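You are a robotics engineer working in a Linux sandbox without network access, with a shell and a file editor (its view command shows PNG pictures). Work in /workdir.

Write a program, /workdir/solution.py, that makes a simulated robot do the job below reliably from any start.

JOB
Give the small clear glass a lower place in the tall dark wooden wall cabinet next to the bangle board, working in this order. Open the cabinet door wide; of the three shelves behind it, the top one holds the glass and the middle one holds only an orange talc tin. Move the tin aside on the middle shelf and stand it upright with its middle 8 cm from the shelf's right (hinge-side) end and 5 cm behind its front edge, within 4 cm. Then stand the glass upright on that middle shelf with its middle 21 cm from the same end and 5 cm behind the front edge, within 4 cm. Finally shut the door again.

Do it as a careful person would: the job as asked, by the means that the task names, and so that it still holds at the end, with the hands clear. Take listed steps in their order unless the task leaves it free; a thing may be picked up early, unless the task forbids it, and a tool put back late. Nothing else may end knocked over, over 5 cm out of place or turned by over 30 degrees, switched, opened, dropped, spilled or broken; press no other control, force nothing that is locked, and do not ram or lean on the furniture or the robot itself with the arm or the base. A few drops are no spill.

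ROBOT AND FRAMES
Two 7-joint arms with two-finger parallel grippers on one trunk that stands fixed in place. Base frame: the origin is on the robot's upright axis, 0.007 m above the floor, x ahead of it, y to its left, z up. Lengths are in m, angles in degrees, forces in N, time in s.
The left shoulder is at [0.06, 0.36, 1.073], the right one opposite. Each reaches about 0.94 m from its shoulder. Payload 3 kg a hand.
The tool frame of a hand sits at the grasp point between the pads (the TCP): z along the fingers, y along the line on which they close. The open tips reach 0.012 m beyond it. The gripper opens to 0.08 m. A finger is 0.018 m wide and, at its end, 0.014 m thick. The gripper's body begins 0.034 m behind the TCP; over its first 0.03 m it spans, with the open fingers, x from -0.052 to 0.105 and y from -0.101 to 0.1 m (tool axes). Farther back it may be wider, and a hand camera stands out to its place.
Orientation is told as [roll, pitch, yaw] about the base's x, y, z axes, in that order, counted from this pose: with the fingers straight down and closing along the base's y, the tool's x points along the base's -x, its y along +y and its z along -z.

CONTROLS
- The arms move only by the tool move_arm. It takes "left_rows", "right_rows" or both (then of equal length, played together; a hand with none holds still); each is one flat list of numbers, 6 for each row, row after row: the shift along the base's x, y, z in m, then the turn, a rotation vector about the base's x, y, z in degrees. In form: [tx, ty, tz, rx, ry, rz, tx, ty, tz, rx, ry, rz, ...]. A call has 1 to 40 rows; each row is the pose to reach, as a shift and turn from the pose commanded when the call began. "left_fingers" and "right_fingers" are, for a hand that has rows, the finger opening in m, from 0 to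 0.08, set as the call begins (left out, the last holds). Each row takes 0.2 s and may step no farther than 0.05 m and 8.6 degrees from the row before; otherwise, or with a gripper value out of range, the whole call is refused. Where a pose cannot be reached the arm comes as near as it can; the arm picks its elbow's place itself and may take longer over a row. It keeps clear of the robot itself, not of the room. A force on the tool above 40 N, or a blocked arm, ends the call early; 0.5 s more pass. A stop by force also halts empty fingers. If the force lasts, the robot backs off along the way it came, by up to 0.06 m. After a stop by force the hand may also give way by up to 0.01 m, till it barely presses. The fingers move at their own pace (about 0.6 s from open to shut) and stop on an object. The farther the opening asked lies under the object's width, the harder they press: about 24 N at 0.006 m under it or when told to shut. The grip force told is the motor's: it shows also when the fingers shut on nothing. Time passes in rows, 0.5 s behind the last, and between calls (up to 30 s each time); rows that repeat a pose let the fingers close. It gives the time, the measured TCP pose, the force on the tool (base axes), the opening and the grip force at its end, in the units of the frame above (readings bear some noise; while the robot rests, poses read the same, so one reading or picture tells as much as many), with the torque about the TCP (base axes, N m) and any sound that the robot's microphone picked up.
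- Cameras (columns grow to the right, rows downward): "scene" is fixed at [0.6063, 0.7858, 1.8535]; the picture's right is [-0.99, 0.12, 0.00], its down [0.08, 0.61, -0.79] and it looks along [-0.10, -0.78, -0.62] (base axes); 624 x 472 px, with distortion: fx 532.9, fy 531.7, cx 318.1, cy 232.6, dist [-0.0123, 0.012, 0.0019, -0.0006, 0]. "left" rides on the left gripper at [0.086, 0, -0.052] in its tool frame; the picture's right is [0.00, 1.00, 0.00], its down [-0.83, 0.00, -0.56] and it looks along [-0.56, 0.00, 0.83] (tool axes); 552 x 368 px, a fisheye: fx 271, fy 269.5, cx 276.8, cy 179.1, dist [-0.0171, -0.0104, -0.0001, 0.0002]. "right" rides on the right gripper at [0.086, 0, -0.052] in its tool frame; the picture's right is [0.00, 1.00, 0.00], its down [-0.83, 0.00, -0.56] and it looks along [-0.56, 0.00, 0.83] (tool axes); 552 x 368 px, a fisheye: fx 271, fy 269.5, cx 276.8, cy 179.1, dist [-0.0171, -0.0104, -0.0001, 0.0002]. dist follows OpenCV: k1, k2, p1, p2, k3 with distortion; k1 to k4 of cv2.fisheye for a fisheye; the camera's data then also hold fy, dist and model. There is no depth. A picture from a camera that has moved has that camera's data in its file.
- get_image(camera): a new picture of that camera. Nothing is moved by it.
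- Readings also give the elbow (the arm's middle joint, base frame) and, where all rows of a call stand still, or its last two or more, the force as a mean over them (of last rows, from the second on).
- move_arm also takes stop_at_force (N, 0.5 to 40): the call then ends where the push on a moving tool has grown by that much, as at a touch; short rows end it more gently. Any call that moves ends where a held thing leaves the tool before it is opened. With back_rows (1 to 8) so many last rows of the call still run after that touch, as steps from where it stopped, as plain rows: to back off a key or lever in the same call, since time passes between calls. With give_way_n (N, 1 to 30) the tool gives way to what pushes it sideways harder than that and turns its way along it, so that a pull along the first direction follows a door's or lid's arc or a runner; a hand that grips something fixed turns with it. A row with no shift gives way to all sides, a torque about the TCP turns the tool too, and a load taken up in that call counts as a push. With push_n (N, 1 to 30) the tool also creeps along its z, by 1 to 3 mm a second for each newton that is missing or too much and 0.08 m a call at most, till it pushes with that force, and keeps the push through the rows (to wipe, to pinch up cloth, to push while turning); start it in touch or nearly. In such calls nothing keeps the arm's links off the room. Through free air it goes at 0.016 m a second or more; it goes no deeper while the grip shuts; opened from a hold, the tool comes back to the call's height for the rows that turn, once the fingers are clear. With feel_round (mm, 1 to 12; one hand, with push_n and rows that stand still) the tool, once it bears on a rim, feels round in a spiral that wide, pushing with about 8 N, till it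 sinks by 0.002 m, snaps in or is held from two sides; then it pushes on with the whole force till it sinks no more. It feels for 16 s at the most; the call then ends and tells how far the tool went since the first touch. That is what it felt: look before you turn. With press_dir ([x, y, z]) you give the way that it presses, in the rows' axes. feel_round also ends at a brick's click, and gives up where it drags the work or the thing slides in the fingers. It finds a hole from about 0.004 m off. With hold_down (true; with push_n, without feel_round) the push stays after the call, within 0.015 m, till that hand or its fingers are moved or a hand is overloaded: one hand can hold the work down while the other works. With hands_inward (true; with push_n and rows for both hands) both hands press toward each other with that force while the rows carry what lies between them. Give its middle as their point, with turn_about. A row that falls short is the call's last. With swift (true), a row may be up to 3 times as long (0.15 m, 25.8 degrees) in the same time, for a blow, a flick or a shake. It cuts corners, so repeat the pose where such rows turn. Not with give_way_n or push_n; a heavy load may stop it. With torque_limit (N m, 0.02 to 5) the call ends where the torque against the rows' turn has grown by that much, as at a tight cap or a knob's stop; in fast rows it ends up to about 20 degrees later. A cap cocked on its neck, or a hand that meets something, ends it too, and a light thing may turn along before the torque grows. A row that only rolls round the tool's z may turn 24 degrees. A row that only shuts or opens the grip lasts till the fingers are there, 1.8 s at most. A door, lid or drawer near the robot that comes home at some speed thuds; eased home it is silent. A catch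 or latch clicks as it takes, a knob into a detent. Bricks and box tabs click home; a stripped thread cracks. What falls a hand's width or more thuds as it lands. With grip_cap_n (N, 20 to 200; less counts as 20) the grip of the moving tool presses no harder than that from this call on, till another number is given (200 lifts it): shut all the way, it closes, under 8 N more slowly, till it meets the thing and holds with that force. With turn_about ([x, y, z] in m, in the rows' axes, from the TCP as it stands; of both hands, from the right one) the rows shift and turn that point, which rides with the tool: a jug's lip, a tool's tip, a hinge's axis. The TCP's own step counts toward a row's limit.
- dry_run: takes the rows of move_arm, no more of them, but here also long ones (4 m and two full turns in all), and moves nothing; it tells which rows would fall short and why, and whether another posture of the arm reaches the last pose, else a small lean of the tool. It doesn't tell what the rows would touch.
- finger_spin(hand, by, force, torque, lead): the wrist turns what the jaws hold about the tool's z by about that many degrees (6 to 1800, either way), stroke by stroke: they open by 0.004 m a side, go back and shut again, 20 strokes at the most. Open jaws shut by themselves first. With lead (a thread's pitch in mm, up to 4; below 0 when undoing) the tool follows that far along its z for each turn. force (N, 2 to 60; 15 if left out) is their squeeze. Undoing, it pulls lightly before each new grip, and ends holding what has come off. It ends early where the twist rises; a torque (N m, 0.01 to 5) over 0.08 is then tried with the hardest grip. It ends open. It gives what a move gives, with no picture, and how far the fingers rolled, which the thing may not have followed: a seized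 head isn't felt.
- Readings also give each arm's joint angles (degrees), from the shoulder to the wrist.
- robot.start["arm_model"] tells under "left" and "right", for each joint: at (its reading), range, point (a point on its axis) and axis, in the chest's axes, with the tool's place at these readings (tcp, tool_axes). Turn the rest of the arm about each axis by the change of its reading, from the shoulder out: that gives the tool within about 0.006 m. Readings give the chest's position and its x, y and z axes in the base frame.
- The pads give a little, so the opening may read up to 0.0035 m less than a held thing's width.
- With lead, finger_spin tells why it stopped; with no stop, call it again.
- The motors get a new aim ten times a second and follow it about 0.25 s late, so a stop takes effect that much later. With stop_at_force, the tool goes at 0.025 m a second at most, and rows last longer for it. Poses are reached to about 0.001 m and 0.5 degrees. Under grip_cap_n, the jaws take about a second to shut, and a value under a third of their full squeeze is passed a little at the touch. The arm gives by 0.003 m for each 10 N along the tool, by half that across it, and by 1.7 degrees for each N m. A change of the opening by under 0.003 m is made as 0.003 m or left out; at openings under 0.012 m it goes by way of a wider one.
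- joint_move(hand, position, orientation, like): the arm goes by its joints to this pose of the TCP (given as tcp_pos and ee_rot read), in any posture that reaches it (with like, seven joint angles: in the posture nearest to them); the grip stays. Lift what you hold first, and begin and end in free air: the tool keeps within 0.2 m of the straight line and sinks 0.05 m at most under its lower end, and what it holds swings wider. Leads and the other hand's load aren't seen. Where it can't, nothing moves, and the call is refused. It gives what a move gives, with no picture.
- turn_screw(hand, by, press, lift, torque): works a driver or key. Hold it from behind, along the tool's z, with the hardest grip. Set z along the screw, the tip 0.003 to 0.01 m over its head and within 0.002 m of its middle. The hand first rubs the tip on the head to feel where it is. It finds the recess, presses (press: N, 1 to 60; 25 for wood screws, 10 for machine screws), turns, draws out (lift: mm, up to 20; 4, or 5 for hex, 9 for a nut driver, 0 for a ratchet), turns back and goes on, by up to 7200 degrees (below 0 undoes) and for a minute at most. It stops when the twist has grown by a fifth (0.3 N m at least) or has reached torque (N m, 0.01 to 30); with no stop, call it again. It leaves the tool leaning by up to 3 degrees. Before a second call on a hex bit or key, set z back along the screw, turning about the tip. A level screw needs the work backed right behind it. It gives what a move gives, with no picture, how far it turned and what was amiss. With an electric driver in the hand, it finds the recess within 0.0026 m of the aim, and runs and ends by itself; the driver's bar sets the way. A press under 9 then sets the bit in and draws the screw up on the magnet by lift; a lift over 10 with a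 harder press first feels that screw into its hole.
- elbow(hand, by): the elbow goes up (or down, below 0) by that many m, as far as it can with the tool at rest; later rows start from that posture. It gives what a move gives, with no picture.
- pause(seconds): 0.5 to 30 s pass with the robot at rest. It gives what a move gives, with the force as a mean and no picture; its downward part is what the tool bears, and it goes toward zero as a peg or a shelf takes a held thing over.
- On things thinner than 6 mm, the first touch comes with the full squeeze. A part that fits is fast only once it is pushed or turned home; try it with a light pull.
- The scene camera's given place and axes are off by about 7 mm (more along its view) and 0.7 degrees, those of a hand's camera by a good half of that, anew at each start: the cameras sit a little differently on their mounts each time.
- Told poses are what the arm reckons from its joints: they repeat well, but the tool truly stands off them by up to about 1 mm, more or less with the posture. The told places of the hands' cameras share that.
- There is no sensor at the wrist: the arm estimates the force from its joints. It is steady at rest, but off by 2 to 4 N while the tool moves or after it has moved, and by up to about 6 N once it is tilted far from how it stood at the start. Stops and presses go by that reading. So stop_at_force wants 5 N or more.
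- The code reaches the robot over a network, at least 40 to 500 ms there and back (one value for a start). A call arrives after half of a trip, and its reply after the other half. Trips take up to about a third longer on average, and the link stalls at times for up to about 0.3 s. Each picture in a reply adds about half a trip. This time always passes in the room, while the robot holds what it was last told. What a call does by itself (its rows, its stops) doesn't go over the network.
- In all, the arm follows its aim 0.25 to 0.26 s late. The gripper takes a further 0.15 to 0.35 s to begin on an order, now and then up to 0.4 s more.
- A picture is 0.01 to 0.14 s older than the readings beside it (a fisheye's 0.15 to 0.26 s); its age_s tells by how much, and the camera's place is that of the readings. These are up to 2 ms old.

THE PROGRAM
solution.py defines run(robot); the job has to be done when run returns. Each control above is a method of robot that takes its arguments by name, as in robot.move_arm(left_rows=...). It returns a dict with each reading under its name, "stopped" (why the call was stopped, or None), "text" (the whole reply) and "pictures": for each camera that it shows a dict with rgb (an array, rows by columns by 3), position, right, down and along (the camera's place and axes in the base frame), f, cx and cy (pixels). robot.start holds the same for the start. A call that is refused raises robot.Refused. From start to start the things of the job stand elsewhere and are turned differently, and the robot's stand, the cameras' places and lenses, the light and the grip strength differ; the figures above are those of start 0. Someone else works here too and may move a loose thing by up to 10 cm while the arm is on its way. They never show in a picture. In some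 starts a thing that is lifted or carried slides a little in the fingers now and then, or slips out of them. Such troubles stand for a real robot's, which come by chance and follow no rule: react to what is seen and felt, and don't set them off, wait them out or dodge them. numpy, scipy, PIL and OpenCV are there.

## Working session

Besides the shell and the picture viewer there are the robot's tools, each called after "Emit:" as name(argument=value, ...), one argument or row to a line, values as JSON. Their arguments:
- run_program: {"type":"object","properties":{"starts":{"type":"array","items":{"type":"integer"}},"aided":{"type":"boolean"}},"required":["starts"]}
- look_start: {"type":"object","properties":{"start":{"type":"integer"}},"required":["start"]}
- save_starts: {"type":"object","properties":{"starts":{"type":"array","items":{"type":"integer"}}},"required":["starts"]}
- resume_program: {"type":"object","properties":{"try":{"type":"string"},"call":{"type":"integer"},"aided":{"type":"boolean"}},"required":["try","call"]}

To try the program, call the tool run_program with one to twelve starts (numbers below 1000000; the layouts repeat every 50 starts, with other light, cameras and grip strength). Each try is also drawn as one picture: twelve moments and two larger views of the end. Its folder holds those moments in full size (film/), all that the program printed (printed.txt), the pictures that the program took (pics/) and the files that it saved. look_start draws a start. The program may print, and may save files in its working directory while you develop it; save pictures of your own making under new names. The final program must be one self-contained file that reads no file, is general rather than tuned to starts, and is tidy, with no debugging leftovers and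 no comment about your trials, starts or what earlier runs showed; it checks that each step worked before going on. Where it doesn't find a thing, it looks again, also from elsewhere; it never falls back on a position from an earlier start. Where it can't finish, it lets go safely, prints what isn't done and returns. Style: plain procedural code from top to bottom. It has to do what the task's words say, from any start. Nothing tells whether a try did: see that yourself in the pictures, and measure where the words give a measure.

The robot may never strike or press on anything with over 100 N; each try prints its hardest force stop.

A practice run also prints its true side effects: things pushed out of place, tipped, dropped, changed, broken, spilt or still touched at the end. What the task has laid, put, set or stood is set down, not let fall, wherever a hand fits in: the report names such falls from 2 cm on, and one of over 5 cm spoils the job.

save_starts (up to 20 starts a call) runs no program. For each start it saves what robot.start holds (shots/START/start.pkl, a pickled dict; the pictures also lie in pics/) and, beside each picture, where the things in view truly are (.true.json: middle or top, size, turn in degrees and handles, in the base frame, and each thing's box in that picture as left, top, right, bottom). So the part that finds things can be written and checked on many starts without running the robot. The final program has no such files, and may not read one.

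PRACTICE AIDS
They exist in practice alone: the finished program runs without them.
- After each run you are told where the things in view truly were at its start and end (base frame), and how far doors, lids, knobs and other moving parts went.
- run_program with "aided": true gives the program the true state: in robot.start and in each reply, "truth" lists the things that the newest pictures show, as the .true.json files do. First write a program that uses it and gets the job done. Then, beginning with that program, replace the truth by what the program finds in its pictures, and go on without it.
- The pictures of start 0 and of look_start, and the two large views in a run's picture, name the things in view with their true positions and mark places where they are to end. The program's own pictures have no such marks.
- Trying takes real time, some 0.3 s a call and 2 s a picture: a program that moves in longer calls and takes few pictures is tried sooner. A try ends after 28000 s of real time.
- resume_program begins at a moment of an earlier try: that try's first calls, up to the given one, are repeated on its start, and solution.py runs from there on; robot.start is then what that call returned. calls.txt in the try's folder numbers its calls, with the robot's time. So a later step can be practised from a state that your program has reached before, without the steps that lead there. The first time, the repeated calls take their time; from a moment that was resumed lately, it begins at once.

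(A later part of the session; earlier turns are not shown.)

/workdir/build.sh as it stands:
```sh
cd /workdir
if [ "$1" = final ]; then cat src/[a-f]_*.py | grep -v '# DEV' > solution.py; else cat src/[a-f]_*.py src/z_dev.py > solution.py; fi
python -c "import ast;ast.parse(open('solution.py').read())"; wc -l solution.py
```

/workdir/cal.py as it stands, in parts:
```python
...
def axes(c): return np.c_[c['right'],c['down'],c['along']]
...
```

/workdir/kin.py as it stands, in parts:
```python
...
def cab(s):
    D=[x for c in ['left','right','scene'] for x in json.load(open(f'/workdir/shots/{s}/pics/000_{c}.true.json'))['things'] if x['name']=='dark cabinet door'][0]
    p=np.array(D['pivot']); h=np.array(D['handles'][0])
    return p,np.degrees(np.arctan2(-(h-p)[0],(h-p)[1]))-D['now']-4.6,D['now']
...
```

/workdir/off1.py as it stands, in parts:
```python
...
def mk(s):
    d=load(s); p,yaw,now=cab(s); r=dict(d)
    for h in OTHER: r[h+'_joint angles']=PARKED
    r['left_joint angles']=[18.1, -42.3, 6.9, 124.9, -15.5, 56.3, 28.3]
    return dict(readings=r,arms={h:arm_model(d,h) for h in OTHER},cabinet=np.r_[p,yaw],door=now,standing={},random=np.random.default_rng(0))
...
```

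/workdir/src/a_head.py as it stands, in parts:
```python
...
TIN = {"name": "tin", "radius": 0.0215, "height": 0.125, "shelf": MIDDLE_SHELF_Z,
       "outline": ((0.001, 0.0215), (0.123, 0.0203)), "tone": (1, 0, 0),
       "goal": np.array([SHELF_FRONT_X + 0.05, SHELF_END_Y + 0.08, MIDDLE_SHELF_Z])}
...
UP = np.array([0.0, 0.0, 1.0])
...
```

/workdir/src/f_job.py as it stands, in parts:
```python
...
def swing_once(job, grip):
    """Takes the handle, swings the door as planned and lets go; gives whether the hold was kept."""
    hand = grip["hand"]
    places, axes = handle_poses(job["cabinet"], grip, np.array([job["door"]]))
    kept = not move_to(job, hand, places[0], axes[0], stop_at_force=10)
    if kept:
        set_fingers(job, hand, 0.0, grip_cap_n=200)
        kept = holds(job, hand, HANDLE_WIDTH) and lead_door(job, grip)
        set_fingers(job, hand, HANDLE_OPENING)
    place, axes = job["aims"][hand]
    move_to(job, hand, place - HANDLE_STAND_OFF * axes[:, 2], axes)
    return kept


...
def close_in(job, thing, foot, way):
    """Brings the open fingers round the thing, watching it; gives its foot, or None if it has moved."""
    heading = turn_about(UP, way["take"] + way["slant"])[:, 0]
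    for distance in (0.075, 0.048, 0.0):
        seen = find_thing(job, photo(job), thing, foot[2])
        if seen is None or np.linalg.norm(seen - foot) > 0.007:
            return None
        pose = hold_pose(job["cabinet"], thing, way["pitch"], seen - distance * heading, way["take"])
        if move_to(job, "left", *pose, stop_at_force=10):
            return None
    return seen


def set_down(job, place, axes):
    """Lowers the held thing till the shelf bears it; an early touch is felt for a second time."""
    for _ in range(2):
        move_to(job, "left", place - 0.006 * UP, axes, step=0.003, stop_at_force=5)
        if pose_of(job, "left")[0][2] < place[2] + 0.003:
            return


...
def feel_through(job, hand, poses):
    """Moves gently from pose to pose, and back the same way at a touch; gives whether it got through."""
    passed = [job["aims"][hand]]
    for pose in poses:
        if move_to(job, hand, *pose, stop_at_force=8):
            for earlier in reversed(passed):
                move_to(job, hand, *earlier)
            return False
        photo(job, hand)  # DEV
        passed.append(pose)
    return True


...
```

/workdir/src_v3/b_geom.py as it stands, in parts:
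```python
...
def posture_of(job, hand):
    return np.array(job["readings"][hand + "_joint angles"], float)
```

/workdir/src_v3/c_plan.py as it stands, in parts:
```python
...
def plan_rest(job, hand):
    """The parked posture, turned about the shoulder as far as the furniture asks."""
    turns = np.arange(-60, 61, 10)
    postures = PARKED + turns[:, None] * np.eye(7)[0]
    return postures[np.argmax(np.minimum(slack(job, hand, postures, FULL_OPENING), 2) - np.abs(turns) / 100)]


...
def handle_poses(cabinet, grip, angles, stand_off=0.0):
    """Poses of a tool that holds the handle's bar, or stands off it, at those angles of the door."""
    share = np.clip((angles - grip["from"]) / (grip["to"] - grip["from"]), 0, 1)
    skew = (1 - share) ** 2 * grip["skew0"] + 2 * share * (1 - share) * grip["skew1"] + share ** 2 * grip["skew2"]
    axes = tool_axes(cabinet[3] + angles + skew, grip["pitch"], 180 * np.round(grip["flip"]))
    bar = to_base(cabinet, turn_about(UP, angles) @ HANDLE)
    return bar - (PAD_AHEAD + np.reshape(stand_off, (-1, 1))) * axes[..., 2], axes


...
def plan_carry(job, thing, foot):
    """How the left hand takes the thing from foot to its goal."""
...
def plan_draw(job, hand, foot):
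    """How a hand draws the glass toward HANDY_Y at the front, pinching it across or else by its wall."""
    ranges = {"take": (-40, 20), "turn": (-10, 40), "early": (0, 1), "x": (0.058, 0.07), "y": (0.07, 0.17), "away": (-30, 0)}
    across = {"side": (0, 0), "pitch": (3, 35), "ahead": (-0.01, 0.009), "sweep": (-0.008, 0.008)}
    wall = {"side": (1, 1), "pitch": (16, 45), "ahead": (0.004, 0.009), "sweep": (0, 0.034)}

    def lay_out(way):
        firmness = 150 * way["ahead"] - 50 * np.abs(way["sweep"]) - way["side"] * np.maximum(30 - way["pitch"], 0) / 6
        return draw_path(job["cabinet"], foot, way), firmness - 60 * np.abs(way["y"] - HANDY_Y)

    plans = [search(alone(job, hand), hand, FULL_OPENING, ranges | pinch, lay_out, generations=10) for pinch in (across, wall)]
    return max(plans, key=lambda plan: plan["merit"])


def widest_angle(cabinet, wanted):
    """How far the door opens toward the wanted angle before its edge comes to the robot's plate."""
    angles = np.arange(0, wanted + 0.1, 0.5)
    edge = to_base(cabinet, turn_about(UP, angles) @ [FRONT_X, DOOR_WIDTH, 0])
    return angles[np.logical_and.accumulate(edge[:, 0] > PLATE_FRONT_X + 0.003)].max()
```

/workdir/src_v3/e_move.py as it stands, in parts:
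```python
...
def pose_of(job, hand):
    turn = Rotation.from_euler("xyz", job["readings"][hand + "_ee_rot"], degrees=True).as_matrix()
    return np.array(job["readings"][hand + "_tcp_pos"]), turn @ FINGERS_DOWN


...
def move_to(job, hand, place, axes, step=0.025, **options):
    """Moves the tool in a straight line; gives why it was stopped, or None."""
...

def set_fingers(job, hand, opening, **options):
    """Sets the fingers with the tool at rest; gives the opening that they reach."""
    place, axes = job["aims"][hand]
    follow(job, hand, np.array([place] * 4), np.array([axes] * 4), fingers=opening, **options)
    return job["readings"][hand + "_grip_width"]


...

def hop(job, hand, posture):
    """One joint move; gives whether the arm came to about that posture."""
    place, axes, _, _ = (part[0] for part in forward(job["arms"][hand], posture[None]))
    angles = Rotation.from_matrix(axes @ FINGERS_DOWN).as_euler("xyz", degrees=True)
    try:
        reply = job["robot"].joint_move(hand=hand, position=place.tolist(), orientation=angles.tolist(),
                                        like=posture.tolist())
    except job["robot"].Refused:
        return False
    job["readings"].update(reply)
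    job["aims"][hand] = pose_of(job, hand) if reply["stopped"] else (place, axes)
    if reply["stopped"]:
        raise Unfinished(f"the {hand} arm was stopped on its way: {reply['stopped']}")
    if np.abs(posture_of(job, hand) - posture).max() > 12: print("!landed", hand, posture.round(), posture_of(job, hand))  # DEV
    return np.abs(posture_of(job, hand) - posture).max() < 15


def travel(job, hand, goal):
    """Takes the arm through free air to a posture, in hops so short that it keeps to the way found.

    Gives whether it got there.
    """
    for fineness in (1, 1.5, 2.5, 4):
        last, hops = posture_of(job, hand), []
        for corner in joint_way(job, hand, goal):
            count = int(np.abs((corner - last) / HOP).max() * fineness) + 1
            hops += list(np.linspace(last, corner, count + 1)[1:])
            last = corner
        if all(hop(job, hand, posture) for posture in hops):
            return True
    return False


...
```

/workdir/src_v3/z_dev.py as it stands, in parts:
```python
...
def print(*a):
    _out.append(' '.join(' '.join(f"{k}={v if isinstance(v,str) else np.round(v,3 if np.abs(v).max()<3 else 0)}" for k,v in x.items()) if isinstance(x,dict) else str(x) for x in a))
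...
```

```bash
cd /workdir && python - <<'E'
def sub(p,*pairs):
    s=open(p).read()
    for a,b in pairs:
        assert s.count(a)==1,(p,a,s.count(a))
        s=s.replace(a,b)
    open(p,'w').write(s)
sub('src/e_move.py',
('''def set_fingers(''','''def feel_to(job, hand, place, axes, force=10, step=0.025):
    """Moves the tool straight till it touches something; gives whether it got there instead.

    The force reading is unsteady in motion, so a stop is a touch only if another try gets no farther.
    """
    to_go = np.inf
    while move_to(job, hand, place, axes, step, stop_at_force=force):
        before, to_go = to_go, np.linalg.norm(place - pose_of(job, hand)[0])
        if to_go > before - 0.0015:
            return False
    return True


def set_fingers('''),
('''def hop(job, hand, posture):
    """One joint move; gives whether the arm came to about that posture."""''','''def hop(job, hand, posture, leeway):
    """One joint move; gives whether it was made, with each joint ending within leeway of the posture."""'''),
('''    return np.abs(posture_of(job, hand) - posture).max() < 15''','''    return np.abs(posture_of(job, hand) - posture).max() < leeway'''),
('''        if all(hop(job, hand, posture) for posture in hops):''','''        if all(hop(job, hand, posture, 15) for posture in hops[:-1]) and hop(job, hand, goal, 45):'''),
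('''    Gives whether it got there.
''','''    Gives whether it got there, if with the elbow a little elsewhere.
'''))
sub('src/f_job.py',
('''kept = not move_to(job, hand, places[0], axes[0], stop_at_force=10)''','''kept = feel_to(job, hand, places[0], axes[0])'''),
('''        if move_to(job, "left", *pose, stop_at_force=10):''','''        if not feel_to(job, "left", *pose):'''),
('''    """Lowers the held thing till the shelf bears it; an early touch is felt for a second time."""
    for _ in range(2):
        move_to(job, "left", place - 0.006 * UP, axes, step=0.003, stop_at_force=5)
        if pose_of(job, "left")[0][2] < place[2] + 0.003:
            return
''','''    """Lowers the held thing till the shelf bears it."""
    feel_to(job, "left", place - 0.006 * UP, axes, force=5, step=0.003)
'''),
('''        if move_to(job, hand, *pose, stop_at_force=8):''','''        if not feel_to(job, hand, *pose):'''))
sub('src/c_plan.py',
('''"ahead": (-0.01, 0.009)''','''"ahead": (0, 0.009)'''),
('''share = np.clip((angles - grip["from"]) / (grip["to"] - grip["from"]), 0, 1)''','''share = np.minimum(np.abs(angles - grip["from"]) / np.maximum(np.abs(grip["to"] - grip["from"]), 85), 1)'''))
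E
cat > map4.py <<'E'
import sys
from off1 import *
P=[(.07,.32),(.14,.29),(.14,.15),(.07,.12),(.17,.22)]
G=[(.070,.045),(.099,.065),(.125,.075),(.09,.095),(.15,.14)]
for s in map(int,sys.argv[1:]):
    job=mk(s); c=job['cabinet']; row=[]; job['door']=widest_angle(c,95)
    job['readings']['right_joint angles']=plan_rest(job,'right')
    for p in P: row.append('%4.1f'%plan_carry(job,TIN,np.r_[p,.95])['slack'])
    row.append('|')
    job['standing']['c1']=(np.array([.058,.246,1.32]),.024,.17);job['standing']['c2']=(np.array([.058,.32,1.32]),.024,.17)
    for p in G:
        foot=np.r_[p,1.32]; job['door']=widest_angle(c,95); b=plan_draw(job,'left',foot)
        if b['slack']<.3:
            job['door']=widest_angle(c,108); b=max(b,plan_draw(job,'right',foot),key=lambda p:p['merit'])
        row.append('%s%d %4.1f/%2d/%2d'%(b['hand'][0],b['side'],b['slack'],b['pitch'],b['y']*100+.5))
    print('%2d'%s,*row,flush=True)
E
export OMP_NUM_THREADS=1 OPENBLAS_NUM_THREADS=1
(python map4.py 0 3 8 9 12 16 > m4a.txt &  python map4.py 21 25 29 34 35 39 > m4b.txt; wait); cat m4a.txt m4b.txt
```

```text
Still running in the background as job /tmp/bash_jobs.1000/65c6e652c17d (pid 5613).
```

```bash
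cd /workdir && cat /tmp/bash_jobs.1000/65c6e652c17d/std*; python - <<'E'
from kin import cab
for s in range(40):
    p,yaw,now=cab(s); print(s,p[:2],round(yaw),now,end=' | ')
    if s%4==3: print()
E
```

```text
 0  2.3  2.2  2.0  2.0  2.0 | l1  0.3/24/14 l1  0.5/16/12 r0 -0.7/ 4/15 l0  0.4/13/14 r0 -2.0/ 4/14
 3  1.5  1.7  2.0  2.0  1.9 | r1  0.5/25/13 r1  0.5/28/13 r1  0.5/25/13 r1  1.0/25/14 r0 -0.3/12/14
 8  1.9  1.7  1.8  2.0  1.9 | l1  0.4/30/ 9 l1  0.3/28/14 l1  0.4/30/14 l0  0.5/13/14 l0 -0.4/ 8/15
 9  1.8  2.0  2.0  2.0  2.0 | l1  0.3/16/13 l1  0.5/16/14 r0 -0.8/ 4/14 l0  0.5/16/14 r0 -2.0/ 3/14
12  1.7  2.0  2.0  2.1  1.7 | r1  0.5/16/ 8 r1  0.2/16/14 r0 -0.1/ 8/ 9 l0  0.5/12/14 r0 -2.0/ 3/14
16  1.5  1.5  2.0  2.1  1.8 | l1  0.4/44/ 9 l1  0.3/22/12 l0  0.2/10/13 l0  0.4/13/11 l0 -1.4/35/15
21  1.8  1.6  2.0  2.0  2.0 | r1  0.5/25/11 r1  0.5/21/12 r1  0.4/26/13 l0  0.3/12/14 r0 -0.3/10/14
25  1.8  2.0  1.5  2.1  1.2 | r1 -0.2/16/14 r0 -0.8/ 3/13 r0 -1.3/ 3/13 r1  0.9/16/13 r0 -2.0/ 5/14
29  1.6  1.9  1.8  2.0  2.0 | r1  0.5/27/12 r1  0.6/27/13 r1  0.5/28/13 r1  1.0/25/13 r0 -0.4/18/14
34  1.8  1.8  2.0  2.0  1.9 | l1  0.4/38/ 9 l1  0.3/18/14 l0  0.3/11/14 l0  0.4/15/12 l0 -1.2/21/14
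35  2.0  2.0  2.1  2.0  2.0 | l1  0.3/24/12 l1  0.4/29/14 l0  0.4/13/14 l0  0.4/11/13 l0 -0.4/ 8/14
39  1.8  1.9  1.6  2.1  1.5 | r1 -0.3/16/14 r0 -0.8/ 3/14 r0 -2.0/ 3/14 r1  0.9/16/14 r0 -2.0/ 3/14
0 [ 0.739 -0.123] -3 9.4 | 1 [ 0.697 -0.027] 5 20.5 | 2 [ 0.734 -0.124] -1 9.3 | 3 [ 0.743 -0.224] 6 16.9 | 
4 [ 0.72  -0.132] -6 17.4 | 5 [ 0.757 -0.161] -2 13.9 | 6 [ 0.723 -0.086] 4 0.0 | 7 [ 0.691 -0.109] -1 9.6 | 
8 [0.612 0.331] 39 0.0 | 9 [ 0.756 -0.116] 2 18.6 | 10 [ 0.72  -0.039] 3 17.0 | 11 [ 0.72  -0.045] 5 0.0 | 
12 [ 0.737 -0.164] -5 0.0 | 13 [ 0.676 -0.241] -7 20.6 | 14 [ 0.739 -0.149] 1 0.0 | 15 [ 0.639 -0.162] -1 12.6 | 
16 [ 0.602 -0.145] 4 0.0 | 17 [ 0.671 -0.113] 6 0.0 | 18 [ 0.72  -0.144] 1 0.0 | 19 [ 0.662 -0.212] -4 0.0 | 
20 [ 0.71  -0.125] -1 0.0 | 21 [ 0.674 -0.285] -2 20.3 | 22 [ 0.72  -0.162] 4 21.6 | 23 [ 0.731 -0.19 ] -2 0.0 | 
24 [ 0.64  -0.196] -3 10.4 | 25 [ 0.771 -0.162] -2 0.0 | 26 [ 0.693 -0.055] 2 21.8 | 27 [ 0.717 -0.157] -5 16.5 | 
28 [ 0.682 -0.1  ] 6 19.6 | 29 [ 0.719 -0.271] 2 15.5 | 30 [ 0.745 -0.114] 6 15.4 | 31 [ 0.697 -0.187] 1 20.1 | 
32 [ 0.729 -0.183] 1 17.9 | 33 [ 0.718 -0.279] 1 19.8 | 34 [ 0.6   -0.104] -1 11.3 | 35 [0.769 0.14 ] 0 20.4 | 
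36 [ 0.741 -0.124] -5 14.3 | 37 [ 0.695 -0.203] -6 6.5 | 38 [ 0.68 -0.17] -5 19.1 | 39 [ 0.78  -0.162] 1 0.0 | 
```

```bash
cd /workdir && sh build.sh
```

```text
1120 solution.py
```

Emit:
run_program(
  starts=[26,27,28,29,30,31,32,33,34,36,37,38],
  aided=true,
)

```text
start 26: the program ran to its end; ended at 320 s after 212 calls; force stops 0; side effects: none; picture: runs/034_start26/film.png
truly, at the start (base frame, m): dark cabinet door middle [0.616, 0.151, 1.114], turned to 21.8 degrees (shut 0.0, open 110.0); talc tin middle [0.758, 0.167, 1.014], turned -88.0 degrees; blending glass middle [0.751, 0.086, 1.351], turned -88.0 degrees; bangle middle [0.877, -0.479, 1.277], turned -88.0 degrees; bangle middle [0.912, -0.477, 1.277], turned -88.0 degrees; bangle middle [0.9, -0.198, 1.277], turned -88.0 degrees; earring card middle [0.92, -0.477, 1.129], turned -88.0 degrees; earring card middle [0.908, -0.197, 1.129], turned -88.0 degrees; glass cleaner trigger middle [0.856, -0.51, 1.032], turned to -0.0 degrees (shut 0.0, open 20.0); bangle middle [0.918, -0.617, 1.277], turned -88.0 degrees; turntable switch middle [0.597, -0.28, 0.877], slid to -0.0 (shut 0.0, open 0.002); turntable plate middle [0.705, -0.276, 0.891], turned to -0.0 degrees (shut 0.0, open 360.0)
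truly, at the end (base frame, m): dark cabinet door middle [0.482, -0.117, 1.114], turned to 107.6 degrees (shut 0.0, open 110.0); talc tin middle [0.771, 0.038, 1.014], turned -119.0 degrees; dark cabinet middle shelf top [0.812, 0.169, 0.951], turned -88.0 degrees; blending glass middle [0.834, 0.094, 1.351], turned -88.0 degrees
truly, parts that move: dark cabinet door turns from 0 (shut) to 110 (open) degrees: 21.8 at the start, 21.8 to 107.6 on the way, 107.6 at the end; glass cleaner trigger turns from 0 (shut) to 20 (open) degrees: -0 at the start, -0 to -0 on the way, -0 at the end; turntable switch slides from 0 (shut) to 2 (open) mm: -0 at the start, -0 to -0 on the way, -0 at the end; turntable plate turns from 0 (shut) to 360 (open) degrees: -0 at the start, -0 to -0 on the way, -0 at the end
Not done: place the glass, shut the door (the glass stands out of reach).

start 27: the program ran to its end; ended at 365 s after 245 calls; force stops 0; side effects: none; picture: runs/034_start27/film.png
truly, at the start (base frame, m): dark cabinet door middle [0.685, 0.061, 1.118], turned to 16.5 degrees (shut 0.0, open 110.0); talc tin middle [0.809, 0.056, 1.018], turned -94.0 degrees; blending glass middle [0.793, -0.023, 1.355], turned -94.0 degrees
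truly, at the end (base frame, m): dark cabinet door middle [0.748, 0.061, 1.118], turned to -0.0 degrees (shut 0.0, open 110.0); earring card middle [0.752, 0.401, 1.518], turned -94.0 degrees; necklace card middle [0.752, 0.401, 1.248], turned -94.0 degrees; talc tin middle [0.805, -0.028, 1.78], turned -93.0 degrees; talc tin middle [0.795, -0.091, 1.78], turned -94.0 degrees
truly, parts that move: dark cabinet door turns from 0 (shut) to 110 (open) degrees: 16.5 at the start, -0 to 95.5 on the way, -0 at the end; turntable switch slides from 0 (shut) to 2 (open) mm: -0 at the start, -0 to -0 on the way, -0 at the end; turntable plate turns from 0 (shut) to 360 (open) degrees: -0 at the start, -0 to -0 on the way, -0 at the end
Done: the tin and the glass stand on the middle shelf, and the door is shut.

start 28: the program ran to its end; ended at 507 s after 321 calls; force stops 0; side effects: none; picture: runs/034_start28/film.png
truly, at the start (base frame, m): dark cabinet door middle [0.6, 0.104, 1.121], turned to 19.6 degrees (shut 0.0, open 110.0); talc tin middle [0.73, 0.125, 1.021], turned -84.0 degrees; dark cabinet middle shelf top [0.787, 0.131, 0.959], turned -84.0 degrees; blending glass middle [0.728, 0.044, 1.359], turned -84.0 degrees; bangle middle [0.89, -0.512, 1.284], turned -84.0 degrees; bangle middle [0.89, -0.512, 1.454], turned -84.0 degrees; bangle middle [0.925, -0.509, 1.284], turned -84.0 degrees; earring card middle [0.905, -0.229, 1.136], turned -84.0 degrees; turntable switch middle [0.599, -0.33, 0.885], slid to -0.0 (shut 0.0, open 0.002); earring card middle [0.933, -0.508, 1.136], turned -84.0 degrees; turntable plate middle [0.707, -0.32, 0.899], turned to -0.0 degrees (shut 0.0, open 360.0); earring card middle [0.617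, 0.455, 1.521], turned -84.0 degrees; body spray can middle [0.709, 0.224, 1.414], turned -86.0 degrees; glass cleaner trigger middle [0.871, -0.544, 1.039], turned to -0.0 degrees (shut 0.0, open 20.0); body spray can middle [0.718, 0.151, 1.414], turned -81.0 degrees; face wash tube middle [0.695, 0.296, 1.404], turned -88.0 degrees
truly, at the end (base frame, m): dark cabinet door middle [0.673, 0.12, 1.121], turned to 0.0 degrees (shut 0.0, open 110.0); earring card middle [0.617, 0.455, 1.521], turned -84.0 degrees; necklace card middle [0.617, 0.455, 1.251], turned -84.0 degrees
truly, parts that move: dark cabinet door turns from 0 (shut) to 110 (open) degrees: 19.6 at the start, -0 to 95.4 on the way, 0 at the end; turntable switch slides from 0 (shut) to 2 (open) mm: -0 at the start, -0 to -0 on the way, -0 at the end; turntable plate turns from 0 (shut) to 360 (open) degrees: -0 at the start, -0 to -0 on the way, -0 at the end; glass cleaner trigger turns from 0 (shut) to 20 (open) degrees: -0 at the start, -0 to -0 on the way, -0 at the end
Done: the tin and the glass stand on the middle shelf, and the door is shut.

start 29: the program ran to its end; ended at 431 s after 258 calls; force stops 0; side effects: none; picture: runs/034_start29/film.png
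truly, at the start (base frame, m): dark cabinet door middle [0.664, -0.058, 1.108], turned to 15.5 degrees (shut 0.0, open 110.0); talc tin middle [0.793, -0.049, 1.008], turned -87.0 degrees; dark cabinet middle shelf top [0.837, -0.047, 0.945], turned -87.0 degrees; blending glass middle [0.772, -0.129, 1.345], turned 136.0 degrees; necklace card middle [0.686, 0.287, 1.238], turned -87.0 degrees; hair clip card middle [0.678, 0.467, 1.238], turned -87.0 degrees; earring card middle [0.686, 0.287, 1.508], turned -87.0 degrees; necklace card middle [0.678, 0.467, 1.508], turned -87.0 degrees; necklace card middle [0.645, 0.668, 1.378], turned -87.0 degrees; necklace card middle [0.653, 0.667, 1.234], turned -87.0 degrees; necklace card middle [0.637, 0.664, 1.554], turned -87.0 degrees; earring card middle [0.662, 0.674, 1.089], turned -87.0 degrees; necklace card middle [0.686, 0.287, 0.938], turned -87.0 degrees; body spray can middle [0.782, -0.022, 1.4], turned -84.0 degrees
truly, at the end (base frame, m): dark cabinet door middle [0.723, -0.051, 1.108], turned to -0.0 degrees (shut 0.0, open 110.0); earring card middle [0.686, 0.287, 1.508], turned -87.0 degrees; soap box middle [0.774, 0.011, 1.713], turned -85.0 degrees; soap box middle [0.772, 0.108, 1.713], turned -84.0 degrees; necklace card middle [0.686, 0.287, 1.238], turned -87.0 degrees; talc tin middle [0.788, -0.067, 1.77], turned -87.0 degrees; talc tin middle [0.791, -0.132, 1.77], turned -86.0 degrees; talc tin middle [0.846, -0.065, 1.77], turned -92.0 degrees; talc tin middle [0.789, -0.196, 1.77], turned -87.0 degrees
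truly, parts that move: dark cabinet door turns from 0 (shut) to 110 (open) degrees: 15.5 at the start, -0 to 95.9 on the way, -0 at the end; turntable switch slides from 0 (shut) to 2 (open) mm: -0 at the start, -0 to -0 on the way, -0 at the end; turntable plate turns from 0 (shut) to 360 (open) degrees: -0 at the start, -0 to -0 on the way, -0 at the end; glass cleaner trigger turns from 0 (shut) to 20 (open) degrees: -0 at the start, -0 to -0 on the way, -0 at the end
Done: the tin and the glass stand on the middle shelf, and the door is shut.

start 30: the program ran to its end; ended at 379 s after 258 calls; force stops 0; side effects: none; picture: runs/034_start30/film.png
truly, at the start (base frame, m): dark cabinet door middle [0.677, 0.095, 1.111], turned to 15.4 degrees (shut 0.0, open 110.0); talc tin middle [0.788, 0.111, 1.011], turned -84.0 degrees; blending glass middle [0.787, 0.03, 1.349], turned -84.0 degrees; bangle middle [0.927, -0.246, 1.444], turned -84.0 degrees; bangle middle [0.962, -0.242, 1.274], turned -84.0 degrees; bangle middle [0.958, -0.525, 1.274], turned -84.0 degrees; turntable switch middle [0.665, -0.346, 0.875], slid to -0.0 (shut 0.0, open 0.002)
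truly, at the end (base frame, m): dark cabinet door middle [0.735, 0.105, 1.111], turned to -0.0 degrees (shut 0.0, open 110.0); earring card middle [0.675, 0.44, 1.511], turned -84.0 degrees; necklace card middle [0.675, 0.44, 1.241], turned -84.0 degrees
truly, parts that move: dark cabinet door turns from 0 (shut) to 110 (open) degrees: 15.4 at the start, -0 to 95.4 on the way, -0 at the end; turntable switch slides from 0 (shut) to 2 (open) mm: -0 at the start, -0 to -0 on the way, -0 at the end; turntable plate turns from 0 (shut) to 360 (open) degrees: -0 at the start, -0 to -0 on the way, -0 at the end
Done: the tin and the glass stand on the middle shelf, and the door is shut.

start 31: the program ran to its end; ended at 304 s after 203 calls; force stops 0; side effects: none; picture: runs/034_start31/film.png
truly, at the start (base frame, m): dark cabinet door middle [0.628, 0.022, 1.105], turned to 20.1 degrees (shut 0.0, open 110.0); talc tin middle [0.785, 0.031, 1.005], turned 101.0 degrees; blending glass middle [0.766, -0.046, 1.343], turned -88.0 degrees; earring card middle [0.672, 0.371, 1.505], turned -88.0 degrees
truly, at the end (base frame, m): dark cabinet door middle [0.485, -0.246, 1.105], turned to 107.6 degrees (shut 0.0, open 110.0); talc tin middle [0.775, -0.097, 1.005], turned 72.0 degrees; dark cabinet middle shelf top [0.819, 0.035, 0.943], turned -88.0 degrees; blending glass middle [0.836, -0.019, 1.343], turned -89.0 degrees
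truly, parts that move: dark cabinet door turns from 0 (shut) to 110 (open) degrees: 20.1 at the start, 20.1 to 107.6 on the way, 107.6 at the end; turntable switch slides from 0 (shut) to 2 (open) mm: -0 at the start, -0 to -0 on the way, -0 at the end; turntable plate turns from 0 (shut) to 360 (open) degrees: -0 at the start, -0 to -0 on the way, -0 at the end
Not done: place the glass, shut the door (the glass stands out of reach).

start 32: the program ran to its end; ended at 472 s after 257 calls; force stops 0; side effects: none; picture: runs/034_start32/film.png
truly, at the start (base frame, m): dark cabinet door middle [0.669, 0.028, 1.12], turned to 17.9 degrees (shut 0.0, open 110.0); talc tin middle [0.792, 0.037, 1.02], turned -89.0 degrees; dark cabinet middle shelf top [0.851, 0.039, 0.958], turned -89.0 degrees; blending glass middle [0.784, -0.043, 1.358], turned -89.0 degrees; necklace card middle [0.706, 0.375, 1.25], turned -89.0 degrees; hair clip card middle [0.702, 0.555, 1.25], turned -89.0 degrees; earring card middle [0.706, 0.375, 1.52], turned -89.0 degrees; necklace card middle [0.702, 0.555, 1.52], turned -89.0 degrees; body spray can middle [0.779, 0.138, 1.413], turned -90.0 degrees; body spray can middle [0.782, 0.064, 1.413], turned -85.0 degrees; necklace card middle [0.706, 0.375, 0.95], turned -89.0 degrees; necklace card middle [0.682, 0.756, 1.247], turned -89.0 degrees; necklace card middle [0.673, 0.757, 1.39], turned -89.0 degrees
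truly, at the end (base frame, m): dark cabinet door middle [0.737, 0.036, 1.12], turned to -0.0 degrees (shut 0.0, open 110.0); earring card middle [0.706, 0.375, 1.52], turned -89.0 degrees; soap box middle [0.789, 0.097, 1.725], turned -86.0 degrees; necklace card middle [0.706, 0.375, 1.25], turned -89.0 degrees; talc tin middle [0.801, 0.019, 1.783], turned -89.0 degrees; talc tin middle [0.803, -0.046, 1.783], turned -88.0 degrees; talc tin middle [0.8, -0.109, 1.783], turned -88.0 degrees
truly, parts that move: dark cabinet door turns from 0 (shut) to 110 (open) degrees: 17.9 at the start, 0 to 95.5 on the way, -0 at the end; turntable switch slides from 0 (shut) to 2 (open) mm: -0 at the start, -0 to -0 on the way, -0 at the end; turntable plate turns from 0 (shut) to 360 (open) degrees: -0 at the start, -0 to -0 on the way, -0 at the end
Done: the tin and the glass stand on the middle shelf, and the door is shut.

start 33: the program ran to its end; ended at 423 s after 277 calls; force stops 0; side effects: none; picture: runs/034_start33/film.png
truly, at the start (base frame, m): dark cabinet door middle [0.653, -0.069, 1.105], turned to 19.8 degrees (shut 0.0, open 110.0); talc tin middle [0.785, -0.059, 1.005], turned -89.0 degrees; dark cabinet middle shelf top [0.842, -0.058, 0.943], turned -89.0 degrees; blending glass middle [0.777, -0.139, 1.343], turned -89.0 degrees; necklace card middle [0.7, 0.28, 1.235], turned -89.0 degrees; hair clip card middle [0.697, 0.46, 1.235], turned -89.0 degrees; earring card middle [0.7, 0.28, 1.505], turned -89.0 degrees; necklace card middle [0.697, 0.46, 1.505], turned -89.0 degrees; necklace card middle [0.671, 0.661, 1.375], turned -89.0 degrees; necklace card middle [0.679, 0.661, 1.232], turned -89.0 degrees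; necklace card middle [0.662, 0.658, 1.551], turned -89.0 degrees; earring card middle [0.688, 0.668, 1.086], turned -89.0 degrees; necklace card middle [0.7, 0.28, 0.935], turned -89.0 degrees
truly, at the end (base frame, m): dark cabinet door middle [0.728, -0.059, 1.105], turned to -0.0 degrees (shut 0.0, open 110.0); earring card middle [0.7, 0.28, 1.505], turned -89.0 degrees; soap box middle [0.781, 0.001, 1.71], turned -87.0 degrees; soap box middle [0.781, 0.098, 1.725], turned 3.0 degrees; soap box middle [0.827, 0.002, 1.71], turned -91.0 degrees; necklace card middle [0.7, 0.28, 1.235], turned -89.0 degrees; talc tin middle [0.792, -0.077, 1.768], turned -89.0 degrees; talc tin middle [0.794, -0.142, 1.768], turned -88.0 degrees; talc tin middle [0.85, -0.076, 1.768], turned -93.0 degrees; talc tin middle [0.789, -0.206, 1.768], turned -88.0 degrees
truly, parts that move: dark cabinet door turns from 0 (shut) to 110 (open) degrees: 19.8 at the start, -0 to 95.6 on the way, -0 at the end; turntable switch slides from 0 (shut) to 2 (open) mm: -0 at the start, -0 to -0 on the way, -0 at the end; turntable plate turns from 0 (shut) to 360 (open) degrees: -0 at the start, -0 to -0 on the way, -0 at the end
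Done: the tin and the glass stand on the middle shelf, and the door is shut.

start 34: the program ran to its end; ended at 365 s after 259 calls; force stops 0; side effects: none; picture: runs/034_start34/film.png
truly, at the start (base frame, m): dark cabinet door middle [0.576, 0.114, 1.108], turned to 11.3 degrees (shut 0.0, open 110.0); talc tin middle [0.688, 0.113, 1.008], turned -91.0 degrees; dark cabinet middle shelf top [0.733, 0.112, 0.946], turned -91.0 degrees; blending glass middle [0.666, 0.03, 1.346], turned 25.0 degrees; body spray can middle [0.679, 0.14, 1.401], turned -88.0 degrees; body spray can middle [0.68, 0.214, 1.401], turned -93.0 degrees; soap box middle [0.674, 0.173, 1.701], turned -89.0 degrees; earring card middle [0.604, 0.455, 1.508], turned -91.0 degrees; soap box middle [0.678, 0.27, 1.713], turned -88.0 degrees
truly, at the end (base frame, m): dark cabinet door middle [0.619, 0.115, 1.108], turned to 0.0 degrees (shut 0.0, open 110.0); earring card middle [0.604, 0.455, 1.508], turned -91.0 degrees; soap box middle [0.674, 0.173, 1.701], turned -89.0 degrees; soap box middle [0.678, 0.27, 1.713], turned -88.0 degrees; necklace card middle [0.604, 0.455, 1.238], turned -91.0 degrees; talc tin middle [0.682, 0.094, 1.771], turned -91.0 degrees
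truly, parts that move: dark cabinet door turns from 0 (shut) to 110 (open) degrees: 11.3 at the start, 0 to 81.8 on the way, 0 at the end; turntable switch slides from 0 (shut) to 2 (open) mm: -0 at the start, -0 to -0 on the way, -0 at the end; turntable plate turns from 0 (shut) to 360 (open) degrees: -0 at the start, -0 to -0 on the way, -0 at the end
Done: the tin and the glass stand on the middle shelf, and the door is shut.

start 36: the program ran to its end; ended at 404 s after 245 calls; force stops 0; side effects: none; picture: runs/034_start36/film.png
truly, at the start (base frame, m): dark cabinet door middle [0.718, 0.095, 1.115], turned to 14.3 degrees (shut 0.0, open 110.0); talc tin middle [0.823, 0.089, 1.015], turned -106.0 degrees; dark cabinet middle shelf top [0.886, 0.084, 0.953], turned -95.0 degrees; blending glass middle [0.825, 0.009, 1.353], turned -95.0 degrees; bangle middle [0.873, -0.567, 1.278], turned -95.0 degrees; bangle middle [0.908, -0.569, 1.278], turned -95.0 degrees; earring card middle [0.938, -0.291, 1.13], turned -95.0 degrees; turntable switch middle [0.619, -0.336, 0.879], slid to -0.0 (shut 0.0, open 0.002); earring card middle [0.916, -0.57, 1.13], turned -95.0 degrees; turntable plate middle [0.727, -0.344, 0.893], turned to -0.0 degrees (shut 0.0, open 360.0)
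truly, at the end (base frame, m): dark cabinet door middle [0.772, 0.094, 1.115], turned to 0.0 degrees (shut 0.0, open 110.0); earring card middle [0.777, 0.434, 1.515], turned -95.0 degrees; necklace card middle [0.777, 0.434, 1.245], turned -95.0 degrees; talc tin middle [0.83, 0.005, 1.778], turned -93.0 degrees; talc tin middle [0.819, -0.057, 1.778], turned -94.0 degrees
truly, parts that move: dark cabinet door turns from 0 (shut) to 110 (open) degrees: 14.3 at the start, 0 to 94.7 on the way, 0 at the end; turntable switch slides from 0 (shut) to 2 (open) mm: -0 at the start, -0 to -0 on the way, -0 at the end; turntable plate turns from 0 (shut) to 360 (open) degrees: -0 at the start, -0 to -0 on the way, -0 at the end
Done: the tin and the glass stand on the middle shelf, and the door is shut.

start 37: the program ran to its end; ended at 400 s after 252 calls; force stops 0; side effects: none; picture: runs/034_start37/film.png
truly, at the start (base frame, m): dark cabinet door middle [0.708, 0.017, 1.11], turned to 6.5 degrees (shut 0.0, open 110.0)
truly, at the end (base frame, m): dark cabinet door middle [0.733, 0.014, 1.11], turned to 0.0 degrees (shut 0.0, open 110.0); earring card middle [0.747, 0.354, 1.51], turned -96.0 degrees; necklace card middle [0.747, 0.354, 1.24], turned -96.0 degrees; talc tin middle [0.793, -0.012, 1.772], turned -96.0 degrees; talc tin middle [0.787, -0.077, 1.772], turned -95.0 degrees; talc tin middle [0.775, -0.139, 1.772], turned -95.0 degrees
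truly, parts that move: dark cabinet door turns from 0 (shut) to 110 (open) degrees: 6.5 at the start, -0 to 95.4 on the way, 0 at the end; turntable switch slides from 0 (shut) to 2 (open) mm: -0 at the start, -0 to -0 on the way, -0 at the end; turntable plate turns from 0 (shut) to 360 (open) degrees: -0 at the start, -0 to -0 on the way, -0 at the end
Done: the tin and the glass stand on the middle shelf, and the door is shut.

start 38: the program ran to its end; ended at 392 s after 263 calls; force stops 0; side effects: none; picture: runs/034_start38/film.png
truly, at the start (base frame, m): dark cabinet door middle [0.64, 0.046, 1.121], turned to 19.1 degrees (shut 0.0, open 110.0); talc tin middle [0.769, 0.049, 1.021], turned -99.0 degrees; blending glass middle [0.75, -0.037, 1.358], turned -95.0 degrees; necklace card middle [0.721, 0.387, 1.251], turned -95.0 degrees; bangle middle [0.866, -0.339, 1.283], turned -95.0 degrees; earring card middle [0.721, 0.387, 1.521], turned -95.0 degrees; bangle middle [0.806, -0.615, 1.283], turned -95.0 degrees; earring card middle [0.874, -0.34, 1.136], turned -95.0 degrees; hair clip card middle [0.737, 0.566, 1.251], turned -95.0 degrees; body spray can middle [0.765, 0.143, 1.413], turned -97.0 degrees; earring card middle [0.849, -0.618, 1.136], turned -95.0 degrees; turntable plate middle [0.663, -0.391, 0.898], turned to -0.0 degrees (shut 0.0, open 360.0); turntable switch middle [0.555, -0.381, 0.884], slid to -0.0 (shut 0.0, open 0.002); body spray can middle [0.759, 0.069, 1.413], turned -92.0 degrees; display turntable middle [0.643, -0.389, 0.875], turned -95.0 degrees; glass cleaner trigger middle [0.781, -0.642, 1.038], turned to -0.0 degrees (shut 0.0, open 20.0)
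truly, at the end (base frame, m): dark cabinet door middle [0.713, 0.047, 1.121], turned to -0.0 degrees (shut 0.0, open 110.0); earring card middle [0.721, 0.387, 1.521], turned -95.0 degrees; necklace card middle [0.721, 0.387, 1.251], turned -95.0 degrees; talc tin middle [0.769, -0.042, 1.783], turned -94.0 degrees; talc tin middle [0.758, -0.105, 1.783], turned -94.0 degrees
truly, parts that move: dark cabinet door turns from 0 (shut) to 110 (open) degrees: 19.1 at the start, -0 to 95.3 on the way, -0 at the end; turntable plate turns from 0 (shut) to 360 (open) degrees: -0 at the start, -0 to -0 on the way, -0 at the end; turntable switch slides from 0 (shut) to 2 (open) mm: -0 at the start, -0 to -0 on the way, -0 at the end; glass cleaner trigger turns from 0 (shut) to 20 (open) degrees: -0 at the start, -0 to -0 on the way, -0 at the end
Done: the tin and the glass stand on the middle shelf, and the door is shut.
```

```bash
cd /workdir && python ev.py 'runs/034_*'; for s in 26 31; do grep -E '^!(carry g|draw)' runs/034_start$s/dev.txt | sed -E 's/(out|down)( [xy])?=\S+ //g' | cut -c1-250; done
```

```text
034_start26 BAD [0 0 1] [ 65 -77 370] can [0.065 0.246] 0 sl [2.096, 1.98, 1.177, 1.192, -0.708, -0.687, 2.015, -0.567] 177:jump glass [0.064 0.139 1.32 ]->[0.122 0.142 1.32 ] tilt0 178:jump glass [0.122 0.142 1.32 ]->[0.147 0.143 1.32 ] tilt0
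034_start27 OK  [ 0 -1  1] [-3  0  0] can [0.064 0.246] 0 sl [2.008, 2.042, 1.139, 2.124]
034_start28 OK  [-3 -1  0] [-1 -1  0] can [0.06  0.246] 0 sl [2.024, 1.906, 1.163, -0.503, 0.543, 1.294, 2.079] 171:jump glass [0.06  0.139 1.32 ]->[0.085 0.088 1.32 ] tilt0 172:jump glass [0.085 0.088 1.32 ]->[0.099 0.063 1.32 ] tilt0 201:jump glass [0.099 0.063 1.32 ]->[0.1   0.07  1.321] tilt4
034_start29 OK  [-1 -2  0] [-1 -1  0] can [0.073 0.246] 0 sl [2.043, 1.824, 1.396, 2.058]
034_start30 OK  [-1 -1 -1] [ 0 -2  0] can [0.057 0.245] 0 sl [2.038, 1.979, 1.198, 2.075]
034_start31 BAD [-2 -2 -1] [ 61 -56 370] can [0.072 0.246] 0 sl [2.223, 1.991, 1.132, -2.0, -1.793, 2.012, -1.505] 165:jump glass [0.073 0.139 1.32 ]->[0.143 0.164 1.32 ] tilt0
034_start32 OK  [-1  0  0] [-2 -1  0] can [0.058 0.246] 0 sl [2.054, 2.021, 1.114, 2.106]
034_start33 OK  [-2 -2 -1] [-1 -1  0] can [0.061 0.246] 0 sl [2.167, 1.812, 0.88, 2.066]
034_start34 OK  [ 1 -1  0] [0 0 0] can [0.073 0.246] 0 sl [1.942, 1.874, 0.997, 1.866]
034_start36 OK  [1 0 0] [-1  1  0] can [0.073 0.247] 0 sl [2.053, 2.111, 1.169, 1.796]
034_start37 OK  [-1 -1  0] [-1 -1  0] can [0.058 0.246] 0 sl [2.019, 2.078, 1.204, 2.022]
034_start38 OK  [-1 -1  0] [-3 -2  0] can [0.057 0.245] 0 sl [1.925, 2.008, 1.12, 2.064] 189:slide glass [-1.  0.  3.] tilt3
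!carry glass [0.0655 0.1395 1.32  ] pitch=16.0 take=-0.432 slant=-10.0 put=2.032 hand=left posture=[-77.  28. 120. 111. -98.  51. -97.] slack=1.177 merit=19.0
!carry glass [0.065 0.14  1.32 ] pitch=15.0 take=-0.617 slant=0.376 put=0.938 hand=left posture=[-73.  27. 118. 110. -99.  52. -95.] slack=1.192 merit=19.0
!carry glass [0.148  0.1445 1.32  ] pitch=13.0 take=17.0 slant=-16.0 put=-1.063 hand=left posture=[ 30.   7.   1.  91. -80.  49. -91.] slack=-0.708 merit=-5.0
!draw [0.148  0.1445 1.32  ] take=6.0 turn=-7.0 early=0.055 x=0.058 y=0.139 away=-29.0 side=0.0 pitch=27.0 ahead=0.004 sweep=-0.008 hand=left posture=[ -51.  -14.   74.   98.  -35.   37. -123.] slack=-0.687 merit=-8.0
!draw [0.148  0.1445 1.32  ] take=7.0 turn=-10.0 early=0.057 x=0.067 y=0.14 away=-8.0 side=0.0 pitch=11.0 ahead=0.003 sweep=-0.008 hand=left posture=[ 72.  -4. -38. 101. -84.  44. -91.] slack=-0.567 merit=-5.0
!carry glass [0.0735 0.14   1.32  ] pitch=15.0 take=0.087 slant=-4.0 put=-6.0 hand=left posture=[ -30.   36.   96.   94. -110.   70.  -96.] slack=1.132 merit=19.0
!carry glass [0.1445 0.165  1.32  ] pitch=15.0 take=6.0 slant=-0.717 put=2.385 hand=left posture=[-104.  -23.  128.   80.  -53.   33. -103.] slack=-2.0 merit=-37.0
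!draw [0.1445 0.165  1.32  ] take=13.0 turn=-0.272 early=0.184 x=0.07 y=0.152 away=-7.0 side=0.0 pitch=3.0 ahead=0.004 sweep=-0.008 hand=left posture=[-108.  -17.  147.   82.  -81.   53.  -85.] slack=-1.793 merit=-25.0
!draw [0.1445 0.165  1.32  ] take=14.0 turn=-8.0 early=1.0 x=0.059 y=0.142 away=-1.283 side=0.0 pitch=3.0 ahead=0.002 sweep=-0.007 hand=left posture=[104.  43. -88.  85. -39.  34. -98.] slack=-1.505 merit=-18.0
```

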